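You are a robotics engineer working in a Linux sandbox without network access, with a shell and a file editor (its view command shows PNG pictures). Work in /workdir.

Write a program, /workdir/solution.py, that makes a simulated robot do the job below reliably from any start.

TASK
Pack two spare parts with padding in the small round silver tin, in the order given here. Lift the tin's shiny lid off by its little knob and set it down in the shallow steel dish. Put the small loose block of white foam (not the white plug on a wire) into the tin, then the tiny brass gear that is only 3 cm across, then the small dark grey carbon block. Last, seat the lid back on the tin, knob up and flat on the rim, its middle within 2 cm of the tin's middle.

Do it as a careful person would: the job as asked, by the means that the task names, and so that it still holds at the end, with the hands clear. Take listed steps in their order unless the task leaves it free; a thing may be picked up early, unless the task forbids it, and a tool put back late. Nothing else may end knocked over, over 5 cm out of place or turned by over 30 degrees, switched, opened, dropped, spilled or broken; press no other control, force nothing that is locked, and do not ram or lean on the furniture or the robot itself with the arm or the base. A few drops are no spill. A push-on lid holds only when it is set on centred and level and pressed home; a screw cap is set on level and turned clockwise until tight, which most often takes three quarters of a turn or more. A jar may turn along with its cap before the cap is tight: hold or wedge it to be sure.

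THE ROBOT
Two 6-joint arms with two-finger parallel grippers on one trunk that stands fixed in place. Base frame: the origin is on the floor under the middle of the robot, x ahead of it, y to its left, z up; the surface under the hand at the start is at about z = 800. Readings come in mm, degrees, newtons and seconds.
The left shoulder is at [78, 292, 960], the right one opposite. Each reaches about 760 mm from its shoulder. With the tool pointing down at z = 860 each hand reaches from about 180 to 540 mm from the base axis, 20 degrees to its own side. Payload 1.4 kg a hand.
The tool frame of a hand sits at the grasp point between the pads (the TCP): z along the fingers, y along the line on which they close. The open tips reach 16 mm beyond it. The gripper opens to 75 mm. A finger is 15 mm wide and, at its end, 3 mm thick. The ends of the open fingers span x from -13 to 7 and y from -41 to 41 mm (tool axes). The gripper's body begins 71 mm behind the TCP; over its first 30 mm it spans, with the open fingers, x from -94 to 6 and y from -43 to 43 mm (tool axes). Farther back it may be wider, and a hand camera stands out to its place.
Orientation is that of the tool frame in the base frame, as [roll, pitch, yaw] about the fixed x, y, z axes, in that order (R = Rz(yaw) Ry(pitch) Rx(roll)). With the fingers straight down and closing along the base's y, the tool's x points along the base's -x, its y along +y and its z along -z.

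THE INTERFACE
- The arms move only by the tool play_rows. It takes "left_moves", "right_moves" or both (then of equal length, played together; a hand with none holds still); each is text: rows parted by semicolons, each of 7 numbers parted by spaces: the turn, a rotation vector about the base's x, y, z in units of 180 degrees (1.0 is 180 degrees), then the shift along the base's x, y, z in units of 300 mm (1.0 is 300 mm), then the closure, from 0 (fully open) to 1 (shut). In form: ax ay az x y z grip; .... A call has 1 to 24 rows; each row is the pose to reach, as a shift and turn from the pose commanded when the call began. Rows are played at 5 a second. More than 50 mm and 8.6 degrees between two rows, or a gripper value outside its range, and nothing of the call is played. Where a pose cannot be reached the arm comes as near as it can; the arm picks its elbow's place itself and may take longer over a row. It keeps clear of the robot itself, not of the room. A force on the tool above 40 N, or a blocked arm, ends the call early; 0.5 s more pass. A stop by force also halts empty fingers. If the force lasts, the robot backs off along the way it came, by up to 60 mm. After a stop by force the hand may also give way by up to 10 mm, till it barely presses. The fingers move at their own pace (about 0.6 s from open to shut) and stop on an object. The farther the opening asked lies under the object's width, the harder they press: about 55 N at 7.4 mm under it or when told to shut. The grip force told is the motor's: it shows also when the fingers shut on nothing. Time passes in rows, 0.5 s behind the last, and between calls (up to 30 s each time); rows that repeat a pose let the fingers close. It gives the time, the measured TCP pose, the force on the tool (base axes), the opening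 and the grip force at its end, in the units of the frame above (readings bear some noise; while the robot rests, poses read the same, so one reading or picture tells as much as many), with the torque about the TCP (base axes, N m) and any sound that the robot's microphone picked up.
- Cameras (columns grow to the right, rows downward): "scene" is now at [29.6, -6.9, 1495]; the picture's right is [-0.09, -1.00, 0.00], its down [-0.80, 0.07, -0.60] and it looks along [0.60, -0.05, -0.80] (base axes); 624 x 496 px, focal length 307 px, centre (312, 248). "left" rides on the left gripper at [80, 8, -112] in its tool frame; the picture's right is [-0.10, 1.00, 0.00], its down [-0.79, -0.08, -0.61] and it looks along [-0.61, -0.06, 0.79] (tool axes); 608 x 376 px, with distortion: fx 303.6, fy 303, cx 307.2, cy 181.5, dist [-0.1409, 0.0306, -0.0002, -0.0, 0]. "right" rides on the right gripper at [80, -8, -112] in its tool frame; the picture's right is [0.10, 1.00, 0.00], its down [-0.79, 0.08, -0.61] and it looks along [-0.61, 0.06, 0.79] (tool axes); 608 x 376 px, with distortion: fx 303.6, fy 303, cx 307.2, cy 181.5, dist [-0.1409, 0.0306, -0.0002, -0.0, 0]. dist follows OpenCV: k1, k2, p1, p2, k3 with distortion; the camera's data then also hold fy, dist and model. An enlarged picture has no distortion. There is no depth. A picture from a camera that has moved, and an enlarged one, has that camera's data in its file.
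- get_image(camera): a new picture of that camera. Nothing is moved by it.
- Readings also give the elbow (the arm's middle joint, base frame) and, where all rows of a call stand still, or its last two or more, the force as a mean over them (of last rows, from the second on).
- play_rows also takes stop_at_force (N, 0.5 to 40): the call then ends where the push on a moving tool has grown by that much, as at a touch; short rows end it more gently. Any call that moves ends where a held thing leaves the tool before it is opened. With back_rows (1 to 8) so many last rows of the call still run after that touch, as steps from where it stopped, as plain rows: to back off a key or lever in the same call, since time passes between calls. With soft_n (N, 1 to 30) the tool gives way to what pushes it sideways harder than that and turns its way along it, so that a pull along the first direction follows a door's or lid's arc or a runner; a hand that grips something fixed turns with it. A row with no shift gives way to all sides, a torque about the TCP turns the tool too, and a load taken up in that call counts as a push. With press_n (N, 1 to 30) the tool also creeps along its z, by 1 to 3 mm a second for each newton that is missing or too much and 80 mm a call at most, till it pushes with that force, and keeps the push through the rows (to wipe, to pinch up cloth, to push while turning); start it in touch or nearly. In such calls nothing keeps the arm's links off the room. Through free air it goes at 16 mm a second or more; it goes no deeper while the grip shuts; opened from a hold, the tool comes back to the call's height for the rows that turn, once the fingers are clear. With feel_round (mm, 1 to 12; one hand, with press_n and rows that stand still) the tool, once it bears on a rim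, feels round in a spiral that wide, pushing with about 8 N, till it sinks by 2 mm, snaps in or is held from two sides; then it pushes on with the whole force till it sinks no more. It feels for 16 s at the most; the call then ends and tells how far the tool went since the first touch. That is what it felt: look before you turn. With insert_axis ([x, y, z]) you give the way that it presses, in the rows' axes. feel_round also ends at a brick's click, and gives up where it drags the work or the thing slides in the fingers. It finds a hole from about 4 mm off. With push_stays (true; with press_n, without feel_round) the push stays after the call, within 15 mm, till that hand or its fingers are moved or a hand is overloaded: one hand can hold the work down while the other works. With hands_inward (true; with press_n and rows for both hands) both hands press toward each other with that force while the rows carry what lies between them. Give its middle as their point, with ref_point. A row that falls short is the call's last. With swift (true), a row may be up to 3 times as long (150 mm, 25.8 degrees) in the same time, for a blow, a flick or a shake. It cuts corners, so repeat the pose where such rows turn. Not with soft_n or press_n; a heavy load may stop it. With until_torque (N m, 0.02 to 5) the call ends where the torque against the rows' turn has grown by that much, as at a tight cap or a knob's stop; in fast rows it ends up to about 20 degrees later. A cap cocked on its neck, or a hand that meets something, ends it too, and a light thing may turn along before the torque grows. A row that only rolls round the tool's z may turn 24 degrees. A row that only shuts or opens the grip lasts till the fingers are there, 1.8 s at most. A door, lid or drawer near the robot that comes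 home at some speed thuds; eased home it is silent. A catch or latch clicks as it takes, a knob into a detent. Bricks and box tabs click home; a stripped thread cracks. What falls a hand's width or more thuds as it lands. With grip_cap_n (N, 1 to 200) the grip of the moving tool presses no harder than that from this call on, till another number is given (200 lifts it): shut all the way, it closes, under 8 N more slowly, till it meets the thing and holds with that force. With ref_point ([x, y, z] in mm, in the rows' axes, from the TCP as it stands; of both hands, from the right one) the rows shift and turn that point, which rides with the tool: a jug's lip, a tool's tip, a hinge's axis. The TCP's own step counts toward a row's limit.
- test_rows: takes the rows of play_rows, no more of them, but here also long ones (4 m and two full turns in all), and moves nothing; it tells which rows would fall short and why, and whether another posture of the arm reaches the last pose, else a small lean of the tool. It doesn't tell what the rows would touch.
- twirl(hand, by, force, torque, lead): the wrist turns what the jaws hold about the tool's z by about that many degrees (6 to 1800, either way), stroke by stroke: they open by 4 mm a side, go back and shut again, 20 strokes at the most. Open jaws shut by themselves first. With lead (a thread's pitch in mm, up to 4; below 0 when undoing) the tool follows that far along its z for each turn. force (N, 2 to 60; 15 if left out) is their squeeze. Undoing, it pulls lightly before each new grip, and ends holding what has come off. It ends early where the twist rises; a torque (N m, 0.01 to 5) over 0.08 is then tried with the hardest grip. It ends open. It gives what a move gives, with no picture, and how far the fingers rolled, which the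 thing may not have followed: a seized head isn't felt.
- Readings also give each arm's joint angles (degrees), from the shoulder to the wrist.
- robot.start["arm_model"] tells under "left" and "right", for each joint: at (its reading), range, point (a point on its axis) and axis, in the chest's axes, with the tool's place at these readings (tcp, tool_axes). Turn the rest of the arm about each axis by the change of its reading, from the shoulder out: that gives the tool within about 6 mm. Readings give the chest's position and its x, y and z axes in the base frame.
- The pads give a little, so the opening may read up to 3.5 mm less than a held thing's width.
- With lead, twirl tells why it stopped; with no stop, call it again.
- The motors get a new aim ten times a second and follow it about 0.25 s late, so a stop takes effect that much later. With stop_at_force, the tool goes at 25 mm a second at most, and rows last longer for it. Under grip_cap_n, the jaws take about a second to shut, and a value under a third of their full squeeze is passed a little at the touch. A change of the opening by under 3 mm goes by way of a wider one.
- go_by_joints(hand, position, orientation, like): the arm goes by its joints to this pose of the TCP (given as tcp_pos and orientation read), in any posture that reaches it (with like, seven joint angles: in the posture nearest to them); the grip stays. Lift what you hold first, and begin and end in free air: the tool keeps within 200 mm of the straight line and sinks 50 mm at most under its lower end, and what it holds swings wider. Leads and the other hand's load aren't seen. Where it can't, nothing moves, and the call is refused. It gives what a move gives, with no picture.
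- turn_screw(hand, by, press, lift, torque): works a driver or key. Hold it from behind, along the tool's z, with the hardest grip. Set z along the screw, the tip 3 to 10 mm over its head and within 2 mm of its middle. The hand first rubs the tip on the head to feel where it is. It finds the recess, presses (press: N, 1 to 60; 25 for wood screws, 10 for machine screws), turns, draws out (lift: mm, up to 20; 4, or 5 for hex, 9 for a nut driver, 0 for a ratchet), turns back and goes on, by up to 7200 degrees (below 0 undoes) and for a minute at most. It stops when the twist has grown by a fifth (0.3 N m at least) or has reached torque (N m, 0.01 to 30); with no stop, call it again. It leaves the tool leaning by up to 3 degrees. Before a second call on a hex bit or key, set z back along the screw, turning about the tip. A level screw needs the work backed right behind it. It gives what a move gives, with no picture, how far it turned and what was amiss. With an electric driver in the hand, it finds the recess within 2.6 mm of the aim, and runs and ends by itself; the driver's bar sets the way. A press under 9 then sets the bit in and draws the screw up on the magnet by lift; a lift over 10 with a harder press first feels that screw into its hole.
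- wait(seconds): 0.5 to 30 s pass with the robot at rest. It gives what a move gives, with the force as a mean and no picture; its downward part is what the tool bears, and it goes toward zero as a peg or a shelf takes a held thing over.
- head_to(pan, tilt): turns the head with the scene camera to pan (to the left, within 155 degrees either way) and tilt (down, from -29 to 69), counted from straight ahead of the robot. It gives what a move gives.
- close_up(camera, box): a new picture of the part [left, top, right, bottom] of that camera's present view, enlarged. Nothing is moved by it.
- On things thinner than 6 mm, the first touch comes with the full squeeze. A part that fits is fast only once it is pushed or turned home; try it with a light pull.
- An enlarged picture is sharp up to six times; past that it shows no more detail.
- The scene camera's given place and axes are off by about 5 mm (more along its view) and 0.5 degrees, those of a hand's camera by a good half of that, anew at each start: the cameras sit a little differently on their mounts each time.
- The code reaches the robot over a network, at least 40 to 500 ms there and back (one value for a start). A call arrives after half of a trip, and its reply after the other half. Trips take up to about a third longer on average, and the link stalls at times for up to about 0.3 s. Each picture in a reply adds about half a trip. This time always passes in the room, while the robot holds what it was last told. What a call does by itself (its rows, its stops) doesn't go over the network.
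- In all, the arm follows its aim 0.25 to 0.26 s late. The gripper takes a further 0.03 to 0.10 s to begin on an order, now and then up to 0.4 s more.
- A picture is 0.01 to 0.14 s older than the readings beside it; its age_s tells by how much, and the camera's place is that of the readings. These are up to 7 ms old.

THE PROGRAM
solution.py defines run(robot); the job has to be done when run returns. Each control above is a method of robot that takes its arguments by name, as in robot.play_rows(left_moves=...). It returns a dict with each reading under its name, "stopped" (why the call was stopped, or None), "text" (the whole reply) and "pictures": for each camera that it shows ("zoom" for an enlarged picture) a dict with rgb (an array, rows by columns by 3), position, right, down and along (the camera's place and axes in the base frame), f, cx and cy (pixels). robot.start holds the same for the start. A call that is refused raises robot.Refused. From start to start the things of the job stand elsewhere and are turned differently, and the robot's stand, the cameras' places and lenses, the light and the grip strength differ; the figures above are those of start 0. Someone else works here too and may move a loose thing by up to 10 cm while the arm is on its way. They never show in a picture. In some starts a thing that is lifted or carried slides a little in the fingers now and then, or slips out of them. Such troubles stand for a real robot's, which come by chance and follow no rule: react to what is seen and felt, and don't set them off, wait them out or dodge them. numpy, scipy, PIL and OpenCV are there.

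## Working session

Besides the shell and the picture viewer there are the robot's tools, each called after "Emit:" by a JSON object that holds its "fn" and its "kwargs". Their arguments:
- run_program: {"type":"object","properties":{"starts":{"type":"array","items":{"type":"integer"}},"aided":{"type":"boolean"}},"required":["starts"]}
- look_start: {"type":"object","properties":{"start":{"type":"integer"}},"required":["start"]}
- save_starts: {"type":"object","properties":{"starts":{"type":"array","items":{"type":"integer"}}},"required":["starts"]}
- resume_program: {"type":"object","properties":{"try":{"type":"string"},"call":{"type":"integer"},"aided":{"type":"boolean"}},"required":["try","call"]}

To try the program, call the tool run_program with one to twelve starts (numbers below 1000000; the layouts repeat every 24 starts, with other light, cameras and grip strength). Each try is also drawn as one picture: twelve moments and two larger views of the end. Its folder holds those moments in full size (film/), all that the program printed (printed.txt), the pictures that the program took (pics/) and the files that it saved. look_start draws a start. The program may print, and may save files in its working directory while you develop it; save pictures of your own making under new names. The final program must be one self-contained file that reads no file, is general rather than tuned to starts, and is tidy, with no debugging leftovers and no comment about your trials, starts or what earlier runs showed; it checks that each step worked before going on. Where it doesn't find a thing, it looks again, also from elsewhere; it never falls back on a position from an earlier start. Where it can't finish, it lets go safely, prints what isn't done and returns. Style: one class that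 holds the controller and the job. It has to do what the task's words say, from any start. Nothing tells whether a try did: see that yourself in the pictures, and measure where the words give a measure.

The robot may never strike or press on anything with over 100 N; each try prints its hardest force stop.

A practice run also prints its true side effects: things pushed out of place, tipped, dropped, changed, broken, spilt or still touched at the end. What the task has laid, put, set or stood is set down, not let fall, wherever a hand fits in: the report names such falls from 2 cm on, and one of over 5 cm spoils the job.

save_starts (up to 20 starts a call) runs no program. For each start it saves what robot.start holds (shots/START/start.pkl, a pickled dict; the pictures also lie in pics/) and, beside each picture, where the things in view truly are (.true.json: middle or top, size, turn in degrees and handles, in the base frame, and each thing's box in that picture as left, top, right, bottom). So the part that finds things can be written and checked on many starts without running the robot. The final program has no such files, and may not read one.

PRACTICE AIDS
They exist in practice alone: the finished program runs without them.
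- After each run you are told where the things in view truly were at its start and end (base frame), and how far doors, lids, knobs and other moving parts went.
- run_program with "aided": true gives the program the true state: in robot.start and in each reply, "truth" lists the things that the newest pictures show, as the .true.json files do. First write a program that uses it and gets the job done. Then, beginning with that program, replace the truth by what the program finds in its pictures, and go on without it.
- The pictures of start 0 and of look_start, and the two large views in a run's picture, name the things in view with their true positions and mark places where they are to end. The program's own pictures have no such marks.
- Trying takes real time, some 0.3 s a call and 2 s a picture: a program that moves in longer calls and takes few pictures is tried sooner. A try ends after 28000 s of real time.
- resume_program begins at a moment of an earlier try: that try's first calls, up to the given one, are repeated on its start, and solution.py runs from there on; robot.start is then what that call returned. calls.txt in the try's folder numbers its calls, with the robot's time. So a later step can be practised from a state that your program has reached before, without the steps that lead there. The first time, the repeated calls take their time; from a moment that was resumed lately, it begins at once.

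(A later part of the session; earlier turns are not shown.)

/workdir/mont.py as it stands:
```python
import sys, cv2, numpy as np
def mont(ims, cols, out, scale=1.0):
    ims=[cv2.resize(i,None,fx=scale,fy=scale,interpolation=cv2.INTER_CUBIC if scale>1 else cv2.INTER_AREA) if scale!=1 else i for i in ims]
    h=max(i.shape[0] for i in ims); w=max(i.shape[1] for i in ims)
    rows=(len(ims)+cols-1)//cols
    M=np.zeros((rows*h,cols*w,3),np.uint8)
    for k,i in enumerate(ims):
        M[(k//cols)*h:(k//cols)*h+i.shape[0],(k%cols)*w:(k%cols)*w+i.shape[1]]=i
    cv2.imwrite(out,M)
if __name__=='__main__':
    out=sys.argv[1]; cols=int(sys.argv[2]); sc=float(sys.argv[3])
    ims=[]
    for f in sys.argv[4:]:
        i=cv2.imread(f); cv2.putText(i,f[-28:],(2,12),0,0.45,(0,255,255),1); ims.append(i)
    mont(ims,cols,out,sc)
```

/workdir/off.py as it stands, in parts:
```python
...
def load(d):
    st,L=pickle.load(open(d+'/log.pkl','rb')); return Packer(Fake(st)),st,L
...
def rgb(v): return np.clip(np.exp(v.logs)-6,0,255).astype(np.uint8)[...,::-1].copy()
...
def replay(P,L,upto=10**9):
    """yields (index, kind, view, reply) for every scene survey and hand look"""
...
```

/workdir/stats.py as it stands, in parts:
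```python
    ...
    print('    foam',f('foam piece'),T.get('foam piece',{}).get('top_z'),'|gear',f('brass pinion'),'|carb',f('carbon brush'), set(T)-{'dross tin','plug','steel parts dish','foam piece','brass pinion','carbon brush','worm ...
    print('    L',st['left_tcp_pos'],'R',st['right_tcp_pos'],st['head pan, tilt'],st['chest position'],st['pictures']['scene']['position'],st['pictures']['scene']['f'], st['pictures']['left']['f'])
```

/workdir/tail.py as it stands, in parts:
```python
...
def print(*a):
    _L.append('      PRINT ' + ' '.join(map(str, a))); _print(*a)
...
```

```bash
cd /workdir && sed -n 420,889p core.py
```

```text
        usable &= apart(self.grid, view.place) < 2.6 * (view.place[2] - BENCH)
        reach, pairs = half + radius, []
        for i, j in 10 * np.argwhere(usable[reach:-reach:10, reach:-reach:10]) + reach:
            scores = cv2.matchTemplate(self.pattern[0][i - reach:i + reach + 1, j - reach:j + reach + 1],
                                       detail[i - half:i + half + 1, j - half:j + half + 1], cv2.TM_CCOEFF_NORMED)
            a, b = np.unravel_index(scores.argmax(), scores.shape)
            if scores[a, b] > 0.4 and 0 < min(a, b) and max(a, b) < 2 * radius:
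                fine = [(u - w) / (2 * (u - 2 * v + w) - 1e-6) for u, v, w in (scores[a - 1:a + 2, b], scores[a, b - 1:b + 2])]
                pairs.append((self.grid[i, j], self.grid[i, j] + [a + fine[0] - radius, b + fine[1] - radius, 0]))
        return np.array(pairs).reshape(-1, 2, 3)

    def register(self, view, pivot, reach):
        place, axes = view.place, view.axes

        def camera(change):
            return pivot + change[:3] + turn(*change[3:]) @ (place - pivot), turn(*change[3:]) @ axes

        def slips(change):
            eye, frame = camera(change)
            return (onto_plane(eye, rays @ frame.T, BENCH) - pairs[:, 1])[:, :2]

        change, agreeing = np.zeros(6), 0
        for radius, scale in ((reach, 4.0), (7, 1.5), (4, 0.8)):
            pairs = self.match_bench(view, radius)
            rays = (pairs[:, 0] - view.place) @ view.axes
            for tolerance in (3 * scale, scale):
                change = least_squares(lambda c: np.r_[slips(c).ravel(), c[:3] / 5, c[3:] / 2], change,
                                       loss="cauchy", f_scale=tolerance).x
            view.place, view.axes = camera(change)
            agreeing = (np.linalg.norm(slips(change), axis=1) < 1.3).sum()
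        view.quality = (int(agreeing), len(pairs), change.round(1).tolist())
        if agreeing < max(40, 0.6 * len(pairs)) or np.abs(change / [35, 35, 25, 12, 12, 12]).max() > 1:
            view.place, view.axes = place, axes
            return None
        return change[:3], turn(*change[3:])

    def look(self, arm):
        for pause in (0, 1.5, 2):
            if pause:
                self.call("wait", seconds=pause)
            view = self.make_view(self.call("get_image", camera=arm.name)["pictures"][arm.name], arm.name)
            position, read = self.read_pose(arm)
            point, rotation = self.pose(arm)
            eye, frame = read.T @ (view.place - position), read.T @ view.axes
            if not arm.calibrated:
                arm.mount = self.find_fingers(arm, view)
            view.place, view.axes = point + rotation @ (eye - arm.mount - GRIP_POINT), rotation @ frame
            change = self.register(view, point - rotation @ GRIP_POINT, 36 if pause or not arm.calibrated else 24)
            view.registered = change is not None
            if view.registered:
                arm.shift, arm.twist, arm.calibrated = arm.shift + change[0], read.T @ change[1] @ rotation, True
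                break
        return view

    def calibrate(self):
        self.survey()
        for arm in self.arms.values():
            for x, y in ((410, 90), (450, 30), (400, 140)):
                if not arm.calibrated:
                    point = np.array([x, y * SIDES[arm.name], BENCH + 150])
                    self.travel(arm, point, attitude(bearing(point - arm.points[0]), 10))
                    self.call("wait", seconds=1)
                    self.look(arm)

    @staticmethod
    def edge_strength(view, outlines, shifts, gap=1.0):
        colours = blur(np.log(np.exp(view.logs) + 19), 0.7 * gap)
        pixels = project(view, outlines + shifts[:, None, None])
        normals = np.gradient(pixels, axis=2)[..., ::-1] * [1, -1]
        normals *= gap / np.maximum(np.linalg.norm(normals, axis=-1, keepdims=True), 1e-6)
        inner, outer = (sample(colours, (pixels + s * normals).reshape(len(shifts), -1, 2)) for s in (-1, 1))
        return np.sqrt(np.linalg.norm(inner - outer, axis=-1) + 0.02)

    def find_fingers(self, arm, view):
        position, rotation = self.read_pose(arm)
        outlines = finger_outline(self.opening(arm)) @ rotation.T + position
        best = np.zeros(3)
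        for across, along in ((span(10, 0.7), span(9, 3)), (span(1, 0.15), span(3, 0.4))):
            shifts = best + lattice(across, across, along).reshape(-1, 3) @ view.axes.T
            best = shifts[self.edge_strength(view, outlines, shifts).mean(1).argmax()]
        return rotation.T @ best

    # ------------------------------------------------------------------ finding things

    def fit_round(self, view, thing, near, reach):
        outlines = [circle(thing.width / 2, 72) + UP * thing.rim]
        if thing is LID:
            ray = near + UP * 17.5 - view.place
            facing = Rotation.align_vectors([ray], [UP])[0]
            outlines.append(facing.apply(circle(thing.grip / 2, 72)) + UP * 17.5)
        best = near
        for offsets in (span(reach, 0.7), span(0.8, 0.2)):
            feet = best + lattice(offsets, offsets, [0]).reshape(-1, 3)
            strength = self.edge_strength(view, np.array(outlines), feet).mean(1)
            best = feet[strength.argmax()]
        beside = self.edge_strength(view, np.array(outlines), best + circle(6, 12)).mean()
        return Record(thing=thing, at=best, heading=0.0, score=strength.max() - beside)

    def find_round(self, view, thing, foot):
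        radius = thing.width / 2
        tones = sample(view.tones, project(view, self.grid + UP * (foot + thing.rim - BENCH)))
        silver = ((np.abs(tones[..., 0]) < 0.1) & (tones[..., 1] > 3)).astype(np.float32)
        distance = np.linalg.norm(lattice(*[span(radius + 10, 1)] * 2), axis=-1)
        inside, around = (distance < radius - 1) & (distance > radius / 2), (distance > radius + 2) & (distance < radius + 10)
        scores = cv2.filter2D(silver, -1, inside / inside.sum() - around / around.sum())
        return [self.fit_round(view, thing, level(self.grid[peak], foot), 5) for peak in peaks(scores, 0.6, 30)[:3]]

    def fit_part(self, view, part, near, reach):
        z = BENCH + part.height / 2
        offsets = span(reach + 32, 0.5)
        pixels = project(view, level(near, z) + lattice(offsets, offsets, [0])[:, :, 0])
        tones, bench = sample(view.tones, pixels), sample(view.bench, pixels) > 0.5
        tones -= np.median(tones[bench] if bench.any() else tones[0], axis=0)
        likeness, best = np.clip(tones @ part.tone, 0, 1).astype(np.float32), None
        for heading in [0.0] if part.round else np.arange(0, 180, 6.0):
            corners = level(near, BENCH) + corners_of(part) @ turn(0, 0, heading).T
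            shadow = onto_plane(view.place, corners - view.place, z)
            hull = cv2.convexHull(np.round(((shadow - near)[:, 1::-1] + 32) * 2 * 16).astype(np.int32))
            inside = cv2.fillConvexPoly(np.zeros((129, 129), np.uint8), hull, 1, shift=4)
            around = cv2.dilate(inside, disc(8)) - inside
            kernel = (inside / inside.sum() - around / around.sum()).astype(np.float32)
            scores = cv2.matchTemplate(likeness, kernel, cv2.TM_CCORR)
            i, j = np.unravel_index(scores.argmax(), scores.shape)
            if best is None or scores[i, j] > best[0]:
                best = scores[i, j], heading, i, j, inside
        score, heading, i, j, inside = best
        window = np.s_[i:i + 129, j:j + 129]
        around = cv2.dilate(inside, disc(20)) > cv2.dilate(inside, disc(4))
        outer = tones[window][around]
        if part is CARBON:
            along, across = np.moveaxis(lattice(span(32, 0.5), span(32, 0.5)) @ turn(0, 0, heading)[:2, :2], -1, 0)
            copper = np.clip(tones[window][..., 2] - 0.1, 0, 1) * (np.abs(np.abs(along) - 20) < 9) * (np.abs(across) < 8)
            heading += 180 * ((copper * along).sum() < 0)
            self.dbg_lead = (copper[along > 0].sum().round(), copper[along < 0].sum().round())
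        return Record(thing=part, at=level(near, BENCH) + [i / 2 - reach, j / 2 - reach, 0], heading=heading, score=score,
                      tone=np.median(tones[window][inside > 0], axis=0), free=bench[window][around].mean(),
                      wire=((outer[:, 0] < -0.1) & (outer[:, 1] < -0.25)).mean())

    def find_part(self, view, part):
        pixels = project(view, self.grid + UP * part.height / 2)
        tones, bench = sample(view.tones, pixels), sample(view.bench, pixels)
        likeness = np.clip((tones - np.median(tones[bench > 0.5], axis=0)) @ part.tone, 0, 1)
        scores = (blur(likeness, 4) - blur(likeness, 20)) * (blur(bench, 20) > 0.35)
        fits = [self.fit_part(view, part, self.grid[peak], 7) for peak in peaks(scores, 0.3, 14)[:16]]
        return fits

    @staticmethod
    def is_part(fit):
        green, light, yellow = fit.tone
        looks_right = {FOAM.name: light > 0.5 and abs(yellow) < 0.35 and fit.wire < 0.03, GEAR.name: yellow > 0.6 and green > -0.2,
                       CARBON.name: -0.8 < light < 0.3 and abs(yellow) < 0.35}
        return fit.free > 0.45 and looks_right[fit.thing.name]

    @staticmethod
    def has_open_rim(view, at):
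        rings = np.array([circle(radius) for radius in (27, 30, 31, 32, 33)]) + level(at, BENCH + TIN.rim)
        light = sample(view.tones, project(view, rings))[..., 1]
        return np.median(light[1:].max(0) - light[0]) > 0.35

    def look_into_tin(self, view, tin):
        points = tin.at + lattice(span(28, 1), span(28, 1), [TIN.rim])[:, :, 0]
        tones, inside = sample(view.tones, project(view, points)), apart(points, tin.at) < 28.5
        tones[..., 1] -= np.percentile(tones[inside][:, 1], 40)
        marks = [(FOAM, (tones[..., 1] > 0.4) & (tones[..., 2] < 0.25)), (GEAR, tones[..., 2] > 0.5)]
        if view is self.scene and CARBON not in self.handled:
            self.tin_picture = tones
        elif view is self.scene:
            marks.append((CARBON, (np.abs(tones - self.tin_picture).max(-1) > 0.3) & (tones[..., 1] < 0.2)))
        found = {}
        self.dbg_marks = []
        for part, mark in marks:
            mark = cv2.morphologyEx((mark & inside).astype(np.uint8), cv2.MORPH_OPEN, disc(1)) > 0
            self.dbg_marks.append(int(mark.sum()))
            if mark.sum() > 60 and part in self.handled:
                top = onto_plane(view.place, points[mark].mean(0) - view.place, BENCH + TIN.floor + 0.8 * part.height)
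                side, expected = bearing(top - tin.at), self.seen.get(part.name)
                at = tin.at + toward(side) * min(apart(top, tin.at), 17) + UP * TIN.floor
                as_expected = self.lies_in(part, TIN) and apart(at, expected.at) < 12
                found[part.name] = expected if as_expected else Record(thing=part, at=at, heading=side + 90)
        return found

    def choose(self, thing, fits):
        last = self.last_seen.get(thing.name)
        fits = [fit for fit in fits if fit.score > thing.least + 0.03]
        return min(fits, key=lambda fit: (apart(fit.at, last.at) / 500 if last else 0) - fit.score, default=None)

    def find_tin_and_lid(self, view, dish):
        tin = self.choose(TIN, [fit for fit in self.find_round(view, TIN, BENCH) if self.has_open_rim(view, fit.at)])
        if self.holder(LID):
            return tin, None
        lids = [fit for fit in self.find_round(view, LID, BENCH + TIN.rim) if not self.has_open_rim(view, fit.at)]
        if tin is not None:
            lids = [fit for fit in lids if apart(fit.at, tin.at) < 30]
            lids += [fit for fit in self.find_round(view, LID, BENCH) if apart(fit.at, tin.at) > 60]
            lids += [self.fit_round(view, LID, dish.at + UP * DISH.floor, 30)] if dish else []
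            return tin, self.choose(LID, lids)
        lid, tin = self.choose(LID, lids), self.last_seen.get(TIN.name)
        if lid is None or (tin is not None and apart(lid.at, tin.at) < 30):
            return lid and tin, lid
        return Record(thing=TIN, at=level(lid.at, BENCH), heading=0.0), lid

    def find_loose(self, view, part):
        fits = self.find_part(view, part)
        others = self.lookalikes.get(part.name, [])
        best = self.choose(part, [fit for fit in fits if self.is_part(fit) and all(apart(fit.at, at) > 12 for at in others)])
        if best is not None and view is self.scene:
            self.lookalikes.setdefault(part.name, [fit.at for fit in fits if apart(fit.at, best.at) > 30])
        self.dbg_fits.append((part.name, best, fits))
        return best

    def read_view(self, view):
        self.dbg_fits = []
        dish = self.choose(DISH, self.find_round(view, DISH, BENCH))
        tin, lid = self.find_tin_and_lid(view, dish)
        inside = self.look_into_tin(view, tin) if tin and self.has_open_rim(view, tin.at) else {}
        spots = [dish, tin, lid]
        for part in PARTS:
            packed = inside.get(part.name)
            if part in self.packed or (packed and self.lies_in(part, TIN)):
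                spots.append(packed)
            elif not self.holder(part):
                spots.append(self.find_loose(view, part) or packed)
        return {spot.thing.name: spot for spot in spots if spot}

    def views(self):
        yield self.survey()
        for arm in self.arms.values():
            for x, y in ((320, 150), (440, 60)) if arm.load is None else ():
                point = np.array([x, y * SIDES[arm.name], BENCH + 180])
                self.travel(arm, point, attitude(bearing(point - arm.points[0]), 15))
                view = self.look(arm)
                view.bench[int(project(view, self.pose(arm)[0])[1]) - 15:] = 0
                yield view

    def take_stock(self, *wanted):
        self.last_seen.update(self.seen)
        found = {}
        for view in self.views():
            found = {**self.read_view(view), **found}
            if all(thing.name in found or self.holder(thing) for thing in wanted):
                break
        hidden = [part for part in PARTS if self.lies_in(part, TIN) and (part in self.packed or part is CARBON)]
        self.seen = {**{part.name: self.seen[part.name] for part in hidden}, **found}
        self.map_clutter()

    def spot(self, thing):
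        if thing.name not in self.seen:
            raise Setback(f"the {thing.name} is not to be seen")
        return self.seen[thing.name]

    def holder(self, thing):
        return next((arm for arm in self.arms.values() if arm.load and arm.load.thing is thing), None)

    def lies_in(self, thing, vessel):
        if thing.name not in self.seen or vessel.name not in self.seen:
            return False
        spot, middle = self.seen[thing.name], self.seen[vessel.name].at
        slack = 35 if vessel is DISH else 8 if thing is LID else 30
        return spot.at[2] > BENCH and apart(spot.at, middle) < slack

    # ------------------------------------------------------------------ planning

    def gap(self, points, *ignored):
        return min([gaps_to(points, spot).min() for spot in self.seen.values() if spot.thing not in ignored], default=99)

    def map_clutter(self):
        things = (sample(self.scene.bench, project(self.scene, self.grid)) < 0.5).astype(np.uint8)
        for spot in self.seen.values():
            for z in np.linspace(0, spot.thing.height, 3):
                middle = onto_plane(self.scene.place, spot.at + UP * z - self.scene.place, BENCH)
                things[apart(self.grid, middle) < spot.thing.length / 2 + 8] = 0
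        self.clutter = cv2.dilate(cv2.morphologyEx(things, cv2.MORPH_OPEN, disc(5)), disc(15)).astype(np.float32)

    def crowding(self, points, *ignored):
        hidden = sample(self.scene.bench, project(self.scene, points[None]))[0] < 0.5
        over = sample(self.clutter, points[None, :, 1::-1] - AREA[0, ::-1])[0] > 0.5
        return (hidden & over & (points[:, 2] < BENCH + 130)).sum() + 3 * max(7 - self.gap(points, *ignored), 0)

    def strain(self, arm, point, rotation):
        read, miss = self.joints_for(arm, point, rotation)
        true, true_miss = self.inverse(arm, point - rotation @ GRIP_POINT, rotation, read)
        return max(STEADY_ELBOW - min(read[2], true[2]), 0) / 2.5 if max(miss, true_miss) < 1 else np.inf

    def grasps(self, arm, spot):
        thing, radial = spot.thing, bearing(spot.at - arm.points[0])
        if thing.round:
            ways = [(radial + roll, 0, 0) for roll in span(105, 15)]
        else:
            ways = [(spot.heading + quarter, skew, quarter % 180) for quarter in (0, 90, 180, 270) for skew in span(40, 10)]
        for square, skew, crosswise in ways:
            heading, width = square + skew, thing.grip if thing.round else thing.length if crosswise else thing.width
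            roll, opening = wrap(heading - radial), width + 18 + abs(skew) / 4
            hand = hand_points(opening) - GRIP_POINT
            for pitch in (8, 15, 22, 27, 32, 37, 42) if abs(roll) < 108 else ():
                rotation = attitude(heading, pitch)
                point = spot.at + UP * (thing.tips - (hand @ rotation[2]).min())
                cost = (crosswise / 3 + abs(skew) / 3 + abs(roll) / 20 + abs(pitch - UPRIGHT_PITCH) / 3
                        + self.crowding(hand @ rotation.T + point, thing, *[TIN] * (thing is LID)))
                yield Record(arm=arm, point=point, rotation=rotation, width=width, opening=opening, pitch=pitch,
                             axis=heading - crosswise, cost=cost)

    def plan_grasp(self, spot, vessel):
        def strain(grasp):
            arm, there = grasp.arm, level(vessel.at, BENCH + CARRY_HEIGHT) + grasp.point - spot.at
            outward = attitude(bearing(there - arm.points[0]), grasp.pitch)
            return self.strain(arm, grasp.point + UP * 35, grasp.rotation) + self.strain(arm, there, outward) / 2

        grasp = cheapest([grasp for arm in self.arms.values() for grasp in self.grasps(arm, spot)], strain)
        if grasp is None:
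            raise Setback(f"the {spot.thing.name} is out of reach")
        return grasp

    def lid_settings(self, arm, vessel):
        foot = vessel.at + UP * (DISH.floor if vessel.thing is DISH else TIN.rim)
        radial, hand = bearing(foot - arm.points[0]), hand_points(LID.grip + 25) - GRIP_POINT
        for roll in span(60, 15):
            rotation = attitude(radial + roll, arm.load.pitch)
            point = foot - rotation @ arm.load.foot
            yield Record(point=point, rotation=rotation, way=UP, level=foot[2], air=0,
                         cost=abs(roll) / 15 + self.crowding(hand @ rotation.T + point, TIN))

    def places_in_tin(self, load, upright, tin):
        if load.thing is FOAM:
            return [(side * upright @ load.axes[:, 1], 16, lean, air) for side in (-1, 1) for lean in (15, 20) for air in (0, 7)]
        if load.thing is GEAR:
            away = toward(bearing(tin.at - self.spot(FOAM).at))
            return [(away, 7.5, lean, air) for lean in (7, 14) for air in (6, 9, 12)]
        return [(-upright @ load.axes[:, 0], 4, 0, air) for air in (0, 6)]

    def part_settings(self, arm, tin):
        load, radial = arm.load, bearing(tin.at - arm.points[0])
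        outline = np.r_[corners_of(CARBON), CARBON_LEAD] if load.thing is CARBON else corners_of(load.thing)
        hand, body = hand_points(load.width + 4) - GRIP_POINT, outline @ load.axes.T + load.foot
        floor = BENCH + TIN.floor + (GEAR.height if load.thing is CARBON else 0)
        for roll, pitch in product(span(90, 15), {load.pitch, np.clip(UPRIGHT_PITCH, load.pitch - 7, load.pitch + 7)}):
            for side, offset, lean, air in self.places_in_tin(load, attitude(radial + roll, load.pitch), tin):
                tilt = turn(*lean * np.cross(side, UP))
                rotation = tilt @ attitude(radial + roll, pitch)
                point = level(tin.at + offset * side - rotation @ load.foot, floor + air - (body @ rotation[2]).min())
                hand_gap, part_gap = (self.gap(points @ rotation.T + point, GEAR) for points in (hand, body))
                cost = (abs(roll) / 30 + (lean + abs(pitch - load.pitch)) / 5 + 0.7 * air - 5 * min(hand_gap, 4)
                        - 2 * min(part_gap, 2) + self.crowding(hand @ rotation.T + point, TIN, *PARTS))
                yield Record(point=point, rotation=rotation, way=tilt @ UP, level=floor, air=air, cost=cost, gap=hand_gap,
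                             why=(roll, pitch, air, lean))

    def plan_setting(self, arm, vessel):
        def strain(setting):
            rise = BENCH + CARRY_HEIGHT - setting.level - setting.air
            setting.hover = setting.point + setting.way * rise / setting.way[2]
            return (np.linalg.norm(turn_of(setting.rotation @ self.pose(arm)[1].T)) / 40
                    + max(self.strain(arm, point, setting.rotation) for point in (setting.point, setting.hover)) / 2)

        setting = cheapest((self.lid_settings if arm.load.thing is LID else self.part_settings)(arm, vessel), strain)
        if setting is None:
            self.put_back(arm)
            raise Setback(f"the {vessel.thing.name} is out of reach with this grip")
        return setting

    # ------------------------------------------------------------------ handling

    def confirm(self, arm, thing):
        spot, view = self.spot(thing), self.look(arm)
        fit = self.fit_part(view, thing, spot.at, 14) if thing in PARTS else self.fit_round(view, thing, spot.at, 12)
        turned = abs(wrap(fit.heading - spot.heading, 180))
        self.dbg_fit = fit
        if fit.score < thing.least or apart(fit.at, spot.at) > (7 if view.registered else 13) or turned > 25:
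            raise Setback(f"the {thing.name} is no longer where it was seen")
        moved, spot.at, spot.heading = fit.at - spot.at, fit.at, fit.heading
        return moved

    def pick(self, thing, vessel):
        spot = self.spot(thing)
        grasp = self.plan_grasp(spot, self.spot(vessel))
        arm, point = grasp.arm, grasp.point
        self.set_opening(arm, FULL_OPENING)
        self.travel(arm, point + UP * 25 - 30 * grasp.rotation[:, 2], grasp.rotation)
        point = point + self.confirm(arm, thing)
        self.set_opening(arm, grasp.opening)
        self.settle(arm, point + UP * 24, grasp.rotation)
        point = point + self.confirm(arm, thing)
        self.settle(arm, point, grasp.rotation, slack=2.8, pace=6)
        if thing is FOAM:
            self.set_opening(arm, grasp.width - 8)
        else:
            self.set_opening(arm, 0, grip_cap_n=thing.force)
        if not self.holds(arm, thing) or self.opening(arm) > grasp.width + 9:
            self.set_opening(arm, grasp.opening)
            raise Setback(f"the fingers missed the {thing.name}")
        point, rotation = self.pose(arm)
        heading = grasp.axis + 180 * round((spot.heading - grasp.axis) / 180)
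        foot = spot.at + rotation[:, 1] * ((point - spot.at) @ rotation[:, 1])
        arm.load = Record(thing=thing, width=grasp.width, pitch=grasp.pitch, foot=(foot - point) @ rotation,
                          axes=rotation.T @ turn(0, 0, heading), origin=(point, rotation))
        self.last_seen[thing.name] = self.seen.pop(thing.name)
        self.handled.append(thing)
        self.rise(arm, BENCH + CARRY_HEIGHT + point[2] - spot.at[2], pace=16)
        return arm

    def put(self, arm, vessel):
        load, setting = arm.load, self.plan_setting(arm, self.spot(vessel))
        rotation, way = setting.rotation, setting.way
        if arm.parked:
            self.travel(arm, setting.hover, rotation)
        else:
            self.move(arm, setting.hover, rotation, pace=12)
        moved = self.confirm(arm, vessel)
        point, hover = setting.point + moved, setting.hover + moved
        self.settle(arm, hover - way * 18, rotation)
        for height in (6, 0) if setting.air else (6, -2, -6):
            self.move(arm, point + way * height, rotation, pace=5, touching=True)
            held, turned = self.pose(arm)
            if apart(held, point + way * height) > 9 or held[2] > point[2] + height + (15 if load.thing is LID else 18):
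                self.move(arm, hover, rotation, pace=8)
                raise Setback(f"something keeps the {load.thing.name} from going down")
            if height < 0 and held[2] < point[2] + 2:
                break
        self.release(arm, way)
        self.seen[load.thing.name] = Record(thing=load.thing, at=level(held + turned @ load.foot, setting.level),
                                            heading=bearing(turned @ load.axes[:, 0]))
        self.move(arm, hover, rotation, pace=8)

    def release(self, arm, way):
        load, arm.load = arm.load, None
        for spare in (25,) if load.thing is LID else (4, 11):
            self.set_opening(arm, load.width + spare)
            if self.opening(arm) < load.width + spare - 1.5:
                self.set_opening(arm, self.opening(arm) - 3)
            point, rotation = self.pose(arm)
            self.move(arm, point + 8 * way, rotation, pace=5, touching=True)

    def put_back(self, arm):
        point, rotation = arm.load.origin
        self.travel(arm, point + UP * 10, rotation)
        self.move(arm, point - UP, rotation, pace=4, touching=True)
        self.release(arm, UP)

    def leave(self, arm):
        try:
            if arm.load:
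                self.put_back(arm)
            self.park(arm)
        except Setback as setback:
            print(f"While clearing the {arm.name} hand: {setback}.")

    def run(self):
        steps, attempts = list(STEPS), 0
        while steps and attempts <= ATTEMPTS:
            attempts += 1
            try:
                if self.scene is None:
                    self.calibrate()
                self.take_stock(*steps[0])
                if self.lies_in(*steps[0]):
                    self.packed.append(steps.pop(0)[0])
                    attempts = 1
                if steps and attempts <= ATTEMPTS:
                    thing, vessel = steps[0]
                    self.put(self.holder(thing) or self.pick(thing, vessel), vessel)
            except Setback as setback:
                print(f"Setback: {setback}.")
        for arm in self.arms.values():
            self.leave(arm)
        for thing, vessel in steps:
            print(f"Not done: the {thing.name} is not put {'on' if (thing, vessel) == (LID, TIN) else 'in'} the {vessel.name}.")
        if not steps:
            print("The foam, the gear and the carbon block are in the tin, and the lid is on.")


def run(robot):
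    Packer(robot).run()
```

```bash
cd /workdir && cat tail.py && cat lg.sh && cat summ.py && cat off.py && cat t6.py && ls runs | tail -20
```

```text
import pickle as _pk, functools as _ft, traceback as _tb
np.set_printoptions(suppress=True, linewidth=250, precision=1)
_M = []; _L = []; _LOG = []; _D = [0, '']
def _s(v):
    if isinstance(v, Record):
        if hasattr(v, 'limits') or hasattr(v, 'height'): return v.name
        if hasattr(v, 'thing') and hasattr(v, 'at'): return v.thing.name[:4] + _s(v.at)
        if hasattr(v, 'logs'): return 'view%s' % (getattr(v, 'quality', ''),)
        return '{' + ' '.join(f'{k}={_s(x)}' for k, x in vars(v).items() if k not in ('surround', 'rotation', 'axes')) + '}'
    if isinstance(v, np.ndarray):
        return 'R' if v.shape == (3, 3) else str(v.round(2 if np.abs(v).max() < 3 else 1).tolist()) if v.size < 8 else 'arr'
    if isinstance(v, (float, np.floating)): return f'{v:.2f}'
    if isinstance(v, (tuple, list)): return '(' + ','.join(_s(x) for x in v[:4]) + ')'
    return str(v)[:40]
def _wrap(name):
    f = getattr(Packer, name)
    def g(self, *a, **k):
        i = len(_L); _L.append(None); _D[0] += 1; r = 'EXC'
        try:
            r = f(self, *a, **k); return r
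        finally:
            _D[0] -= 1; x = ''
            if name in ('move', 'set_opening'):
                arm = a[0]; x = f' op={self.opening(arm)} ff={self.readings[arm.name+"_finger_force"]} F={self.readings[arm.name+"_wrist_force"]}'
                if name == 'move': x = ' err=' + _s(self.pose(arm)[0] - a[1]) + x
            if name == 'confirm' and hasattr(self, 'dbg_fit'): x = ' fit=' + _s(self.dbg_fit.at) + _s(self.dbg_fit.heading) + ' score=' + _s(self.dbg_fit.score)
            if name == 'read_view' and r != 'EXC':
                x = ' '.join(f"{n[:4]}{_s(v.at)}{_s(getattr(v, 'score', ''))}" for n, v in r.items()) + f' marks={getattr(self, "dbg_marks", "")}'; r_ = r
            if name == 'look': x = f' mount={_s(a[0].mount)} shift={_s(a[0].shift)} twist={_s(turn_of(a[0].twist))}'
            _L[i] = f'{len(_LOG):3d} {self.readings["time"]:5.0f} ' + ' ' * _D[0] + f'{name}({",".join(_s(v) for v in a if _s(v) != "R")})' + ('' if r is None or name == 'read_view' else ' -> ' + _s(r)) + x
    setattr(Packer, name, g)
for _n in _TRACE:
    if hasattr(Packer, _n): _wrap(_n)
_call = Packer.call
def _c(self, control, **k):
    r = _call(self, control, **k)
    if r.get('pictures'):
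        _LOG.append((control, k, dict(self.readings), _pk.loads(_pk.dumps((self.seen, self.arms, self.last_seen, self.lookalikes, self.handled, self.packed, self.tin_picture)))))
    else:
        _LOG.append((control, k, {**self.readings, 'pictures': {}}, None))
    extra = [l for l in r['text'].split('\n') if not l.startswith(('time', 'left_', 'right_', 'chest', 'head', 'left joints', 'right joints', 'stops so far', 'stopped in'))]
    if control == 'play_rows' and (extra or r['stopped']): _L.append(f'      !! {r["stopped"]} {extra}')
    if r.get('truth'):
        t_ = ('      T ' + ' '.join(f"{t['name'].split()[-1][:3]}{[round(v) for v in t['centre']]}t{t.get('tilt', '')}z{t.get('foot_top_z', [0, t.get('top_z')])[1]}" for t in r['truth'] if t['name'] in ('dross tin', 'plug', 'foam piece', 'brass pinion', 'carbon brush')))
        if t_ != _D[1]: _L.append(t_); _D[1] = t_
    return r
Packer.call = _c
_print = print
def print(*a):
    _L.append('      PRINT ' + ' '.join(map(str, a))); _print(*a)
def run(robot):
    p = Packer(robot)
    try:
        p.run()
    except Exception:
        _L.append(_tb.format_exc()); _print(_tb.format_exc()[-300:])
    open('log.txt', 'w').write('\n'.join(str(l) for l in _L) + '\n')
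    _pk.dump(_M, open('moves.pkl', 'wb')); _pk.dump((robot.start, _LOG), open('log.pkl', 'wb'))
#!/bin/bash
# lg.sh run start from to
awk -v a=$3 -v b=$4 '{ if ($1 ~ /^[0-9]+$/ && $3 !~ /^(pick|put|take_stock)/) n=$1; if (n>=a && n<=b) print }' /workdir/runs/$1_start$2/log.txt | grep -v "!! None .*stops so far" | sed -E 's/mount=[^]]*\]//; s/, /,/g; s/t0z[0-9.]*//g; s/\.0\b//g; s/ +/ /g' | cut -c1-${5:-190}
import sys,re,glob,pickle,numpy as np
for d in sorted(glob.glob(f'runs/{sys.argv[1]}_start*'),key=lambda s:int(s.split('start')[1])):
    try: L=open(d+'/log.txt').read().split('\n')
    except Exception: print(d,'no log'); continue
    T=[l for l in L if l.startswith('      T')]
    print(d.split('/')[1], T[-1][8:] if T else '')
    for l in L:
        if ('PRINT' in l and 'lid is on' not in l) or ('!!' in l and 'None' not in l) or 'Error' in l: print('   ',l.strip()[:110])
import pickle,sys,numpy as np,cv2
from core import *
import core
from mont import mont
np.set_printoptions(suppress=True,linewidth=200,precision=2)
class Fake:
    Refused=RuntimeError
    def __init__(s,st): s.start=st
def load(d):
    st,L=pickle.load(open(d+'/log.pkl','rb')); return Packer(Fake(st)),st,L
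def surveys(P,L):
    for i,(c,k,r,_) in enumerate(L):
        if c=='get_image' and k['camera']=='scene':
            it=iter(L[i:]); 
            P.robot.head_to=lambda **k:{}
            P.robot.get_image=P.robot.close_up=lambda **k:next(it)[2]
            for a in P.arms.values(): a.parked=True
            yield i,P.survey(),r
def rgb(v): return np.clip(np.exp(v.logs)-6,0,255).astype(np.uint8)[...,::-1].copy()
def crop(v,p,h,scale):
    u=project(v,np.array(p,float)); M=np.array([[scale,0,h*scale-u[0]*scale],[0,scale,h*scale-u[1]*scale]])
    return cv2.warpAffine(rgb(v),M,(int(2*h*scale),)*2,flags=cv2.INTER_CUBIC)
def restore(P,state):
    P.seen,P.arms,P.last_seen,P.lookalikes,P.handled,P.packed,P.tin_picture=pickle.loads(pickle.dumps(state))
    N={t.name:t for t in (TIN,DISH,LID,FOAM,GEAR,CARBON)}
    for s in list(P.seen.values())+list(P.last_seen.values())+[a.load for a in P.arms.values() if a.load]: s.thing=N[s.thing.name]
    P.handled=[N[t.name] for t in P.handled]; P.packed=[N[t.name] for t in P.packed]
def replay(P,L,upto=10**9):
    """yields (index, kind, view, reply) for every scene survey and hand look"""
    for i,(c,k,r,state) in enumerate(L[:upto]):
        if c!='get_image': continue
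        restore(P,state); P.readings.update(r)
        if k['camera']=='scene':
            it=iter(L[i:]); P.robot.head_to=lambda **k:{}
            P.robot.get_image=P.robot.close_up=lambda **k:next(it)[2]
            for a in P.arms.values(): a.parked=True
            yield i,'scene',P.survey(),r
        else:
            P.robot.get_image=lambda camera:r
            yield i,k['camera'],P.look(P.arms[k['camera']]),r
from off import *
import time
N={'dross tin':TIN,'plug':LID,'steel parts dish':DISH,'foam piece':FOAM,'brass pinion':GEAR,'carbon brush':CARBON}
import json,glob
def truth(k):
    T={}
    for kk in (k,k+24):
        for f in glob.glob(f'shots/{kk}/pics/*.true.json'):
            d=json.load(open(f)); d=d if isinstance(d,list) else d.get('things',d)
            for t in d: T.setdefault(t['name'],t)
    return T
for k in (map(int,sys.argv[1:]) if sys.argv[1:] else range(24)):
    st=pickle.load(open(f'shots/{k}/start.pkl','rb')); P=Packer(Fake(st)); T=truth(k)
    P.scene=P.make_view(st['pictures']['scene'],'scene'); P.scene.bench[:]=1
    for n,th in N.items():
        if n not in T: continue
        at=level(T[n]['centre'],840 if th is LID else 800); h=120 if th is FOAM else T[n].get('yaw',0)
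        if th is CARBON: at=at-8.5*toward(h)
        P.seen[th.name]=Record(thing=th,at=at,heading=0 if th.round else h)
    P.map_clutter(); o=f'{k:2d} {P.seen["tin"].at[:2]}'; t0=time.time()
    for th,ve in STEPS:
        if th.name not in P.seen: o+=' | unseen'; P.seen[th.name]=Record(thing=th,at=P.seen['tin'].at+[0,0,4],heading=0); continue
        try:
            spot=P.seen[th.name]; g=P.plan_grasp(spot,P.seen[ve.name]); a=g.arm
            o+=f' | {a.name[0]} r{wrap(bearing(-g.rotation[:,0])-bearing(spot.at-a.points[0])):.0f} o{g.opening-g.width:.0f} e{P.joints_for(a,g.point,g.rotation)[0][2]:.0f} p{g.pitch} w{g.width:.0f} c{g.cost:.0f}'
            h=g.axis+180*round((spot.heading-g.axis)/180)
            a.load=Record(thing=th,width=g.width,pitch=g.pitch,foot=(spot.at-g.point)@g.rotation,axes=g.rotation.T@turn(0,0,h)); del P.seen[th.name]
            P.pose=lambda arm:(g.point,g.rotation)
            s=P.plan_setting(a,P.seen[ve.name])
            if th is not LID: o+=f' ({s.why[0]:.0f},{s.why[1]:.0f},a{s.why[2]},{s.why[3]} g{s.gap:.1f})'
            P.seen[th.name]=Record(thing=th,at=level(s.point+s.rotation@a.load.foot,s.level),heading=bearing(s.rotation@a.load.axes[:,0])); a.load=None
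        except Setback as e: o+=' FAIL '+str(e); break
    print(o)
010_start9
011_start1
011_start18
011_start5
011_start8
012_start1
012_start13
012_start16
012_start18
012_start22
012_start5
013_start18
014_start1
014_start13
014_start18
014_start2
014_start3
014_start4
014_start6
014_start7
```

```bash
cd /workdir && head -8 tail.py | cut -c1-100; cat mk.sh; ./lg.sh 014 3 0 60 230 | grep -v "move(" | head -40; echo ------; ./lg.sh 014 6 0 90 230 | grep -v "move(" | head -60
```

```text
import pickle as _pk, functools as _ft, traceback as _tb
np.set_printoptions(suppress=True, linewidth=250, precision=1)
_M = []; _L = []; _LOG = []; _D = [0, '']
def _s(v):
    if isinstance(v, Record):
        if hasattr(v, 'limits') or hasattr(v, 'height'): return v.name
#!/bin/bash
cd /workdir
(cat core.py; echo "_TRACE='take_stock read_view look confirm move set_opening plan_grasp plan_setting pick put'.split()"; cat tail.py) > solution.py
python3 -c "import ast;ast.parse(open('/workdir/solution.py').read())"
 T plu[410,0,853] pie[375,-139,809]tz818 tin[410,0,820] pin[459,160,806] bru[532,177,804]
 12 17 look(left) -> view(665,763,[-4,-5.6,0.7,0.9,-1.3,1]) shift=[-4,-5.6,0.7] twist=[-1.56,-0.69,-0.78]
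 22 42 look(right) -> view(91,240,[-14.4,-31.1,-3.9,2.3,0.8,-1.9]) shift=[0,0,0] twist=[0,0,0]
 30 62 look(right) -> view(12,35,[-39.1,-18.5,29.9,-1.8,-0.5,-5]) shift=[0,0,0] twist=[0,0,0]
 38 82 look(right) -> view(107,282,[-11,-27,-10.8,2.4,1.6,-1.5]) shift=[0,0,0] twist=[0,0,0]
 46 90 take_stock(lid,dish)
 46 90 read_view(view)dish[546.5,-35.1,800]0.38 tin[409.2,-4.2,800] lid[409.2,-4.2,840]0.41 foam[373,-142,800]0.80 bras[458,155.5,800]0.83 carb[537,170.5,800]0.62 marks=
 54 117 pick(lid,dish) -> EXC
 46 90 plan_grasp(lid[409.2,-4.2,840],dish[546.5,-35.1,800]) -> {arm=right point=[409.2,-4.2,856] width=19.00 opening=37.00 pitch=27 axis=40.26 cost=1.67}
 47 100 set_opening(right,75.00) op=74.8 ff=0 F=[2.7,0.2,1.4]
 54 117 confirm(right,lid) -> EXC fit=[399.1,5.5,840]0.00 score=0.05
 54 117 look(right) -> view(11,39,[-18.7,-19.1,22,-0.2,0.6,-1.3]) shift=[0,0,0] twist=[0,0,0]
 PRINT Setback: the lid is no longer where it was seen.
 62 126 take_stock(lid,dish)
------
 T plu[410,0,853] pie[375,-139,809]tz818 tin[410,0,820] pin[415,91,806] bru[585,82,804]
 12 16 look(left) -> view(685,766,[-1.1,-2,2.4,-1.8,-1.1,1.3]) shift=[-1.07,-1.99,2.39] twist=[0.76,-1.9,-1.49]
 18 30 look(right) -> view(582,696,[2.3,-2.2,4.8,-1.8,-0.7,4]) shift=[2.3,-2.2,4.8] twist=[1.2,0.4,-4.2]
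 26 39 take_stock(lid,dish)
 26 39 read_view(view)dish[554.5,-30.7,800]0.43 tin[416.5,-1.4,800] lid[416.5,-1.4,840]0.40 foam[381,-141,800]0.79 bras[419.5,90.5,800]0.84 carb[584,81,800]0.67 marks=
 37 71 pick(lid,dish) -> right
 26 39 plan_grasp(lid[416.5,-1.4,840],dish[554.5,-30.7,800]) -> {arm=right point=[416.5,-1.4,856] width=19.00 opening=37.00 pitch=27 axis=39.94 cost=2.54}
 27 50 set_opening(right,75.00) op=74.9 ff=0.1 F=[1.6,0.9,-0.2]
 30 56 confirm(right,lid) -> [-1.2,0.9,0] fit=[415.3,-0.5,840]0.00 score=0.22
 30 56 look(right) -> view(449,542,[-0.1,-1.4,-3.2,-0.1,0.1,0.3]) shift=[2.2,-3.6,1.6] twist=[1.1,0.6,-4.5]
 31 59 set_opening(right,37.00) op=36.8 ff=0.1 F=[-3.3,-2.3,-0.9]
 34 63 confirm(right,lid) -> [0.4,-0.2,0] fit=[415.7,-0.7,840]0.00 score=0.20
 34 63 look(right) -> view(353,388,[1.2,-1.7,-0.2,0.1,0.1,-0.2]) shift=[3.4,-5.4,1.4] twist=[1.1,0.6,-4.3]
 36 69 set_opening(right,0) op=19.1 ff=38.4 F=[-2.3,-1.3,3.4]
 T plu[411,-1,854]t1z868 pie[375,-139,809]tz818 tin[410,0,820] pin[415,91,806] bru[585,82,804]
 T plu[409,-3,870]t2z885 pie[375,-139,809]tz818 tin[410,0,820] pin[415,91,806] bru[585,82,804]
 39 75 put(right,dish) -> EXC
 37 71 plan_setting(right,dish[554.5,-30.7,800]) -> {point=[556.8,-29.5,832.9] way=[0,0,1] level=814.00 air=0 cost=1.72 hover=[556.8,-29.5,886.9]}
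 T plu[548,-30,882]t1z897 pie[375,-139,809]tz818 tin[410,0,820] pin[415,91,806] bru[585,82,804]
 39 75 confirm(right,dish) -> EXC fit=[560.5,-30.6,800]0.00 score=0.14
 39 75 look(right) -> view(271,310,[-0.4,3.3,0.4,0.2,0.1,0.3]) shift=[2.95,-2.04,1.88] twist=[0.8,0.7,-4.5]
 PRINT Setback: the dish is no longer where it was seen.
 47 84 take_stock(lid,dish)
 T plu[377,-124,969]t1z983 pie[375,-139,809]tz818 tin[410,0,820] pin[415,91,806] bru[585,82,804]
 T plu[268,-340,1038]t12z1061 pie[375,-139,809]tz818 tin[410,0,820] pin[415,91,806] bru[585,82,804]
 47 84 read_view(view)dish[554.7,-30.7,800]0.43 tin[414.9,-1,800]0.69 foam[381,-141,800]0.79 bras[419.5,90.5,800]0.84 carb[584,81,800]0.67 marks=[0,0]
 50 99 put(right,dish) -> EXC
 47 84 plan_setting(right,dish[554.7,-30.7,800]) -> {point=[557,-29.5,832.9] way=[0,0,1] level=814.00 air=0 cost=2.24 hover=[557,-29.5,886.9]}
 T plu[374,-122,964]t2z979 pie[375,-139,809]tz818 tin[410,0,820] pin[415,91,806] bru[585,82,804]
 T plu[546,-30,886]t1z900 pie[375,-139,809]tz818 tin[410,0,820] pin[415,91,806] bru[585,82,804]
 50 99 confirm(right,dish) -> EXC fit=[561.2,-29.1,800]0.00 score=0.13
 50 99 look(right) -> view(284,321,[-0.3,-0.2,-0,0,-0.1,-0.1]) shift=[2.68,-2.25,1.85] twist=[0.8,0.5,-4.4]
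 PRINT Setback: the dish is no longer where it was seen.
 58 108 take_stock(lid,dish)
 T plu[377,-125,972]t1z986 pie[375,-139,809]tz818 tin[410,0,820] pin[415,91,806] bru[585,82,804]
 T plu[271,-342,1034]t13z1058 pie[375,-139,809]tz818 tin[410,0,820] pin[415,91,806] bru[585,82,804]
 58 108 read_view(view)dish[554.7,-30.7,800]0.43 tin[414.9,-1,800]0.69 foam[381,-141,800]0.79 bras[419.5,90.5,800]0.84 carb[584,81,800]0.66 marks=[0,0]
 61 123 put(right,dish) -> EXC
 58 108 plan_setting(right,dish[554.7,-30.7,800]) -> {point=[557,-29.5,832.9] way=[0,0,1] level=814.00 air=0 cost=2.26 hover=[557,-29.5,886.9]}
 T plu[373,-125,966]t2z981 pie[375,-139,809]tz818 tin[410,0,820] pin[415,91,806] bru[585,82,804]
 T plu[547,-28,880]t1z895 pie[375,-139,809]tz818 tin[410,0,820] pin[415,91,806] bru[585,82,804]
 61 123 confirm(right,dish) -> EXC fit=[561,-29.3,800]0.00 score=0.13
 61 123 look(right) -> view(274,312,[0.5,0.1,0,-0.1,0,-0]) shift=[3.2,-2.1,1.9] twist=[0.9,0.6,-4.4]
 PRINT Setback: the dish is no longer where it was seen.
 69 132 take_stock(lid,dish)
 T plu[377,-123,968]t1z982 pie[375,-139,809]tz818 tin[410,0,820] pin[415,91,806] bru[585,82,804]
 T plu[268,-339,1029]t13z1052 pie[375,-139,809]tz818 tin[410,0,820] pin[415,91,806] bru[585,82,804]
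 T plu[268,-339,1029]t12z1052 pie[375,-139,809]tz818 tin[410,0,820] pin[415,91,806] bru[585,82,804]
 69 132 read_view(view)dish[554.7,-30.7,800]0.43 tin[414.8,-1,800]0.69 foam[381,-141,800]0.80 bras[419.5,90.5,800]0.84 carb[584,81,800]0.67 marks=[0,0]
 72 148 put(right,dish) -> EXC
 69 132 plan_setting(right,dish[554.7,-30.7,800]) -> {point=[557,-29.5,832.9] way=[0,0,1] level=814.00 air=0 cost=2.24 hover=[557,-29.5,886.9]}
 T plu[375,-127,965]t2z980 pie[375,-139,809]tz818 tin[410,0,820] pin[415,91,806] bru[585,82,804]
 T plu[549,-31,878]t1z892 pie[375,-139,809]tz818 tin[410,0,820] pin[415,91,806] bru[585,82,804]
 72 148 confirm(right,dish) -> EXC fit=[560.1,-30.5,800]0.00 score=0.14
 72 148 look(right) -> view(266,294,[0.3,-1.2,0.3,-0,0,-0.1]) shift=[3.5,-3.3,2.1] twist=[0.9,0.6,-4.3]
 T plu[549,-31,878]t1z893 pie[375,-139,809]tz818 tin[410,0,820] pin[415,91,806] bru[585,82,804]
 PRINT Setback: the dish is no longer where it was seen.
 80 157 take_stock(lid,dish)
 T plu[378,-125,970]t1z984 pie[375,-139,809]tz818 tin[410,0,820] pin[415,91,806] bru[585,82,804]
 T plu[266,-338,1029]t13z1053 pie[375,-139,809]tz818 tin[410,0,820] pin[415,91,806] bru[585,82,804]
```

```bash
cd /workdir && grep "look(right" runs/014_start3/log.txt | cut -c1-250 | head -12; cat > t14.py <<'E'
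from off import *
P,st,L=load('runs/014_start3')
ims=[]
for i,kind,v,r in replay(P,L,60):
    print(i,kind,getattr(v,'quality',None))
    if kind=='right' and len(ims)<4 and i in (22,30,38,54):
        ims.append(rgb(v))
        print(r['right_tcp_pos'],r['right_orientation'],r['right_joint angles'], r['pictures']['right'].get('age_s'))
cv2.imwrite('v/a.png',np.vstack([np.hstack(ims[:2]),np.hstack(ims[2:4])]))
E
python3 t14.py
```

```text
 22    42 look(right) -> view(91, 240, [-14.4, -31.1, -3.9, 2.3, 0.8, -1.9]) mount=[-1.3, 3.3, -0.2] shift=[0.0, 0.0, 0.0] twist=[0.0, 0.0, 0.0]
 30    62 look(right) -> view(12, 35, [-39.1, -18.5, 29.9, -1.8, -0.5, -5.0]) mount=[-1.5, 3.5, 0.1] shift=[0.0, 0.0, 0.0] twist=[0.0, 0.0, 0.0]
 38    82 look(right) -> view(107, 282, [-11.0, -27.0, -10.8, 2.4, 1.6, -1.5]) mount=[-0.5, 3.4, -1.2] shift=[0.0, 0.0, 0.0] twist=[0.0, 0.0, 0.0]
 54   117   look(right) -> view(11, 39, [-18.7, -19.1, 22.0, -0.2, 0.6, -1.3]) mount=[-1.0, 3.5, -0.5] shift=[0.0, 0.0, 0.0] twist=[0.0, 0.0, 0.0]
 70   153   look(right) -> view(50, 132, [-14.9, -37.1, -8.4, 4.4, -1.9, -1.3]) mount=[-1.3, 3.1, -0.2] shift=[0.0, 0.0, 0.0] twist=[0.0, 0.0, 0.0]
 86   190   look(right) -> view(13, 24, [-14.4, -42.6, 7.0, 2.7, -0.3, 0.5]) mount=[-1.1, 3.3, -0.6] shift=[0.0, 0.0, 0.0] twist=[0.0, 0.0, 0.0]
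102   229   look(right) -> view(50, 143, [-12.5, -37.1, -7.3, 4.2, -0.5, -1.4]) mount=[-1.5, 3.4, -0.4] shift=[0.0, 0.0, 0.0] twist=[0.0, 0.0, 0.0]
118   267   look(right) -> view(12, 26, [-7.6, -4.0, -17.9, 3.6, -2.6, 1.7]) mount=[-1.5, 3.3, -0.4] shift=[0.0, 0.0, 0.0] twist=[0.0, 0.0, 0.0]
134   305   look(right) -> view(11, 41, [-16.1, -0.7, -3.3, 0.5, -3.7, 0.6]) mount=[-1.3, 3.5, -0.8] shift=[0.0, 0.0, 0.0] twist=[0.0, 0.0, 0.0]
3 scene None
11 left (665, 763, [-4.0, -5.6, 0.7, 0.9, -1.3, 1.0])Traceback (most recent call last):
  File "/workdir/t14.py", line 4, in <module>
    for i,kind,v,r in replay(P,L,60):
                      ~~~~~~^^^^^^^^
  File "/workdir/off.py", line 40, in replay
    yield i,k['camera'],P.look(P.arms[k['camera']]),r
                        ~~~~~~^^^^^^^^^^^^^^^^^^^^^
  File "/workdir/core.py", line 459, in look
    self.call("wait", seconds=pause)
    ~~~~~~~~~^^^^^^^^^^^^^^^^^^^^^^^
  File "/workdir/core.py", line 250, in call
    reply = getattr(self.robot, control)(**arguments)
            ~~~~~~~^^^^^^^^^^^^^^^^^^^^^
AttributeError: 'Fake' object has no attribute 'wait'
```

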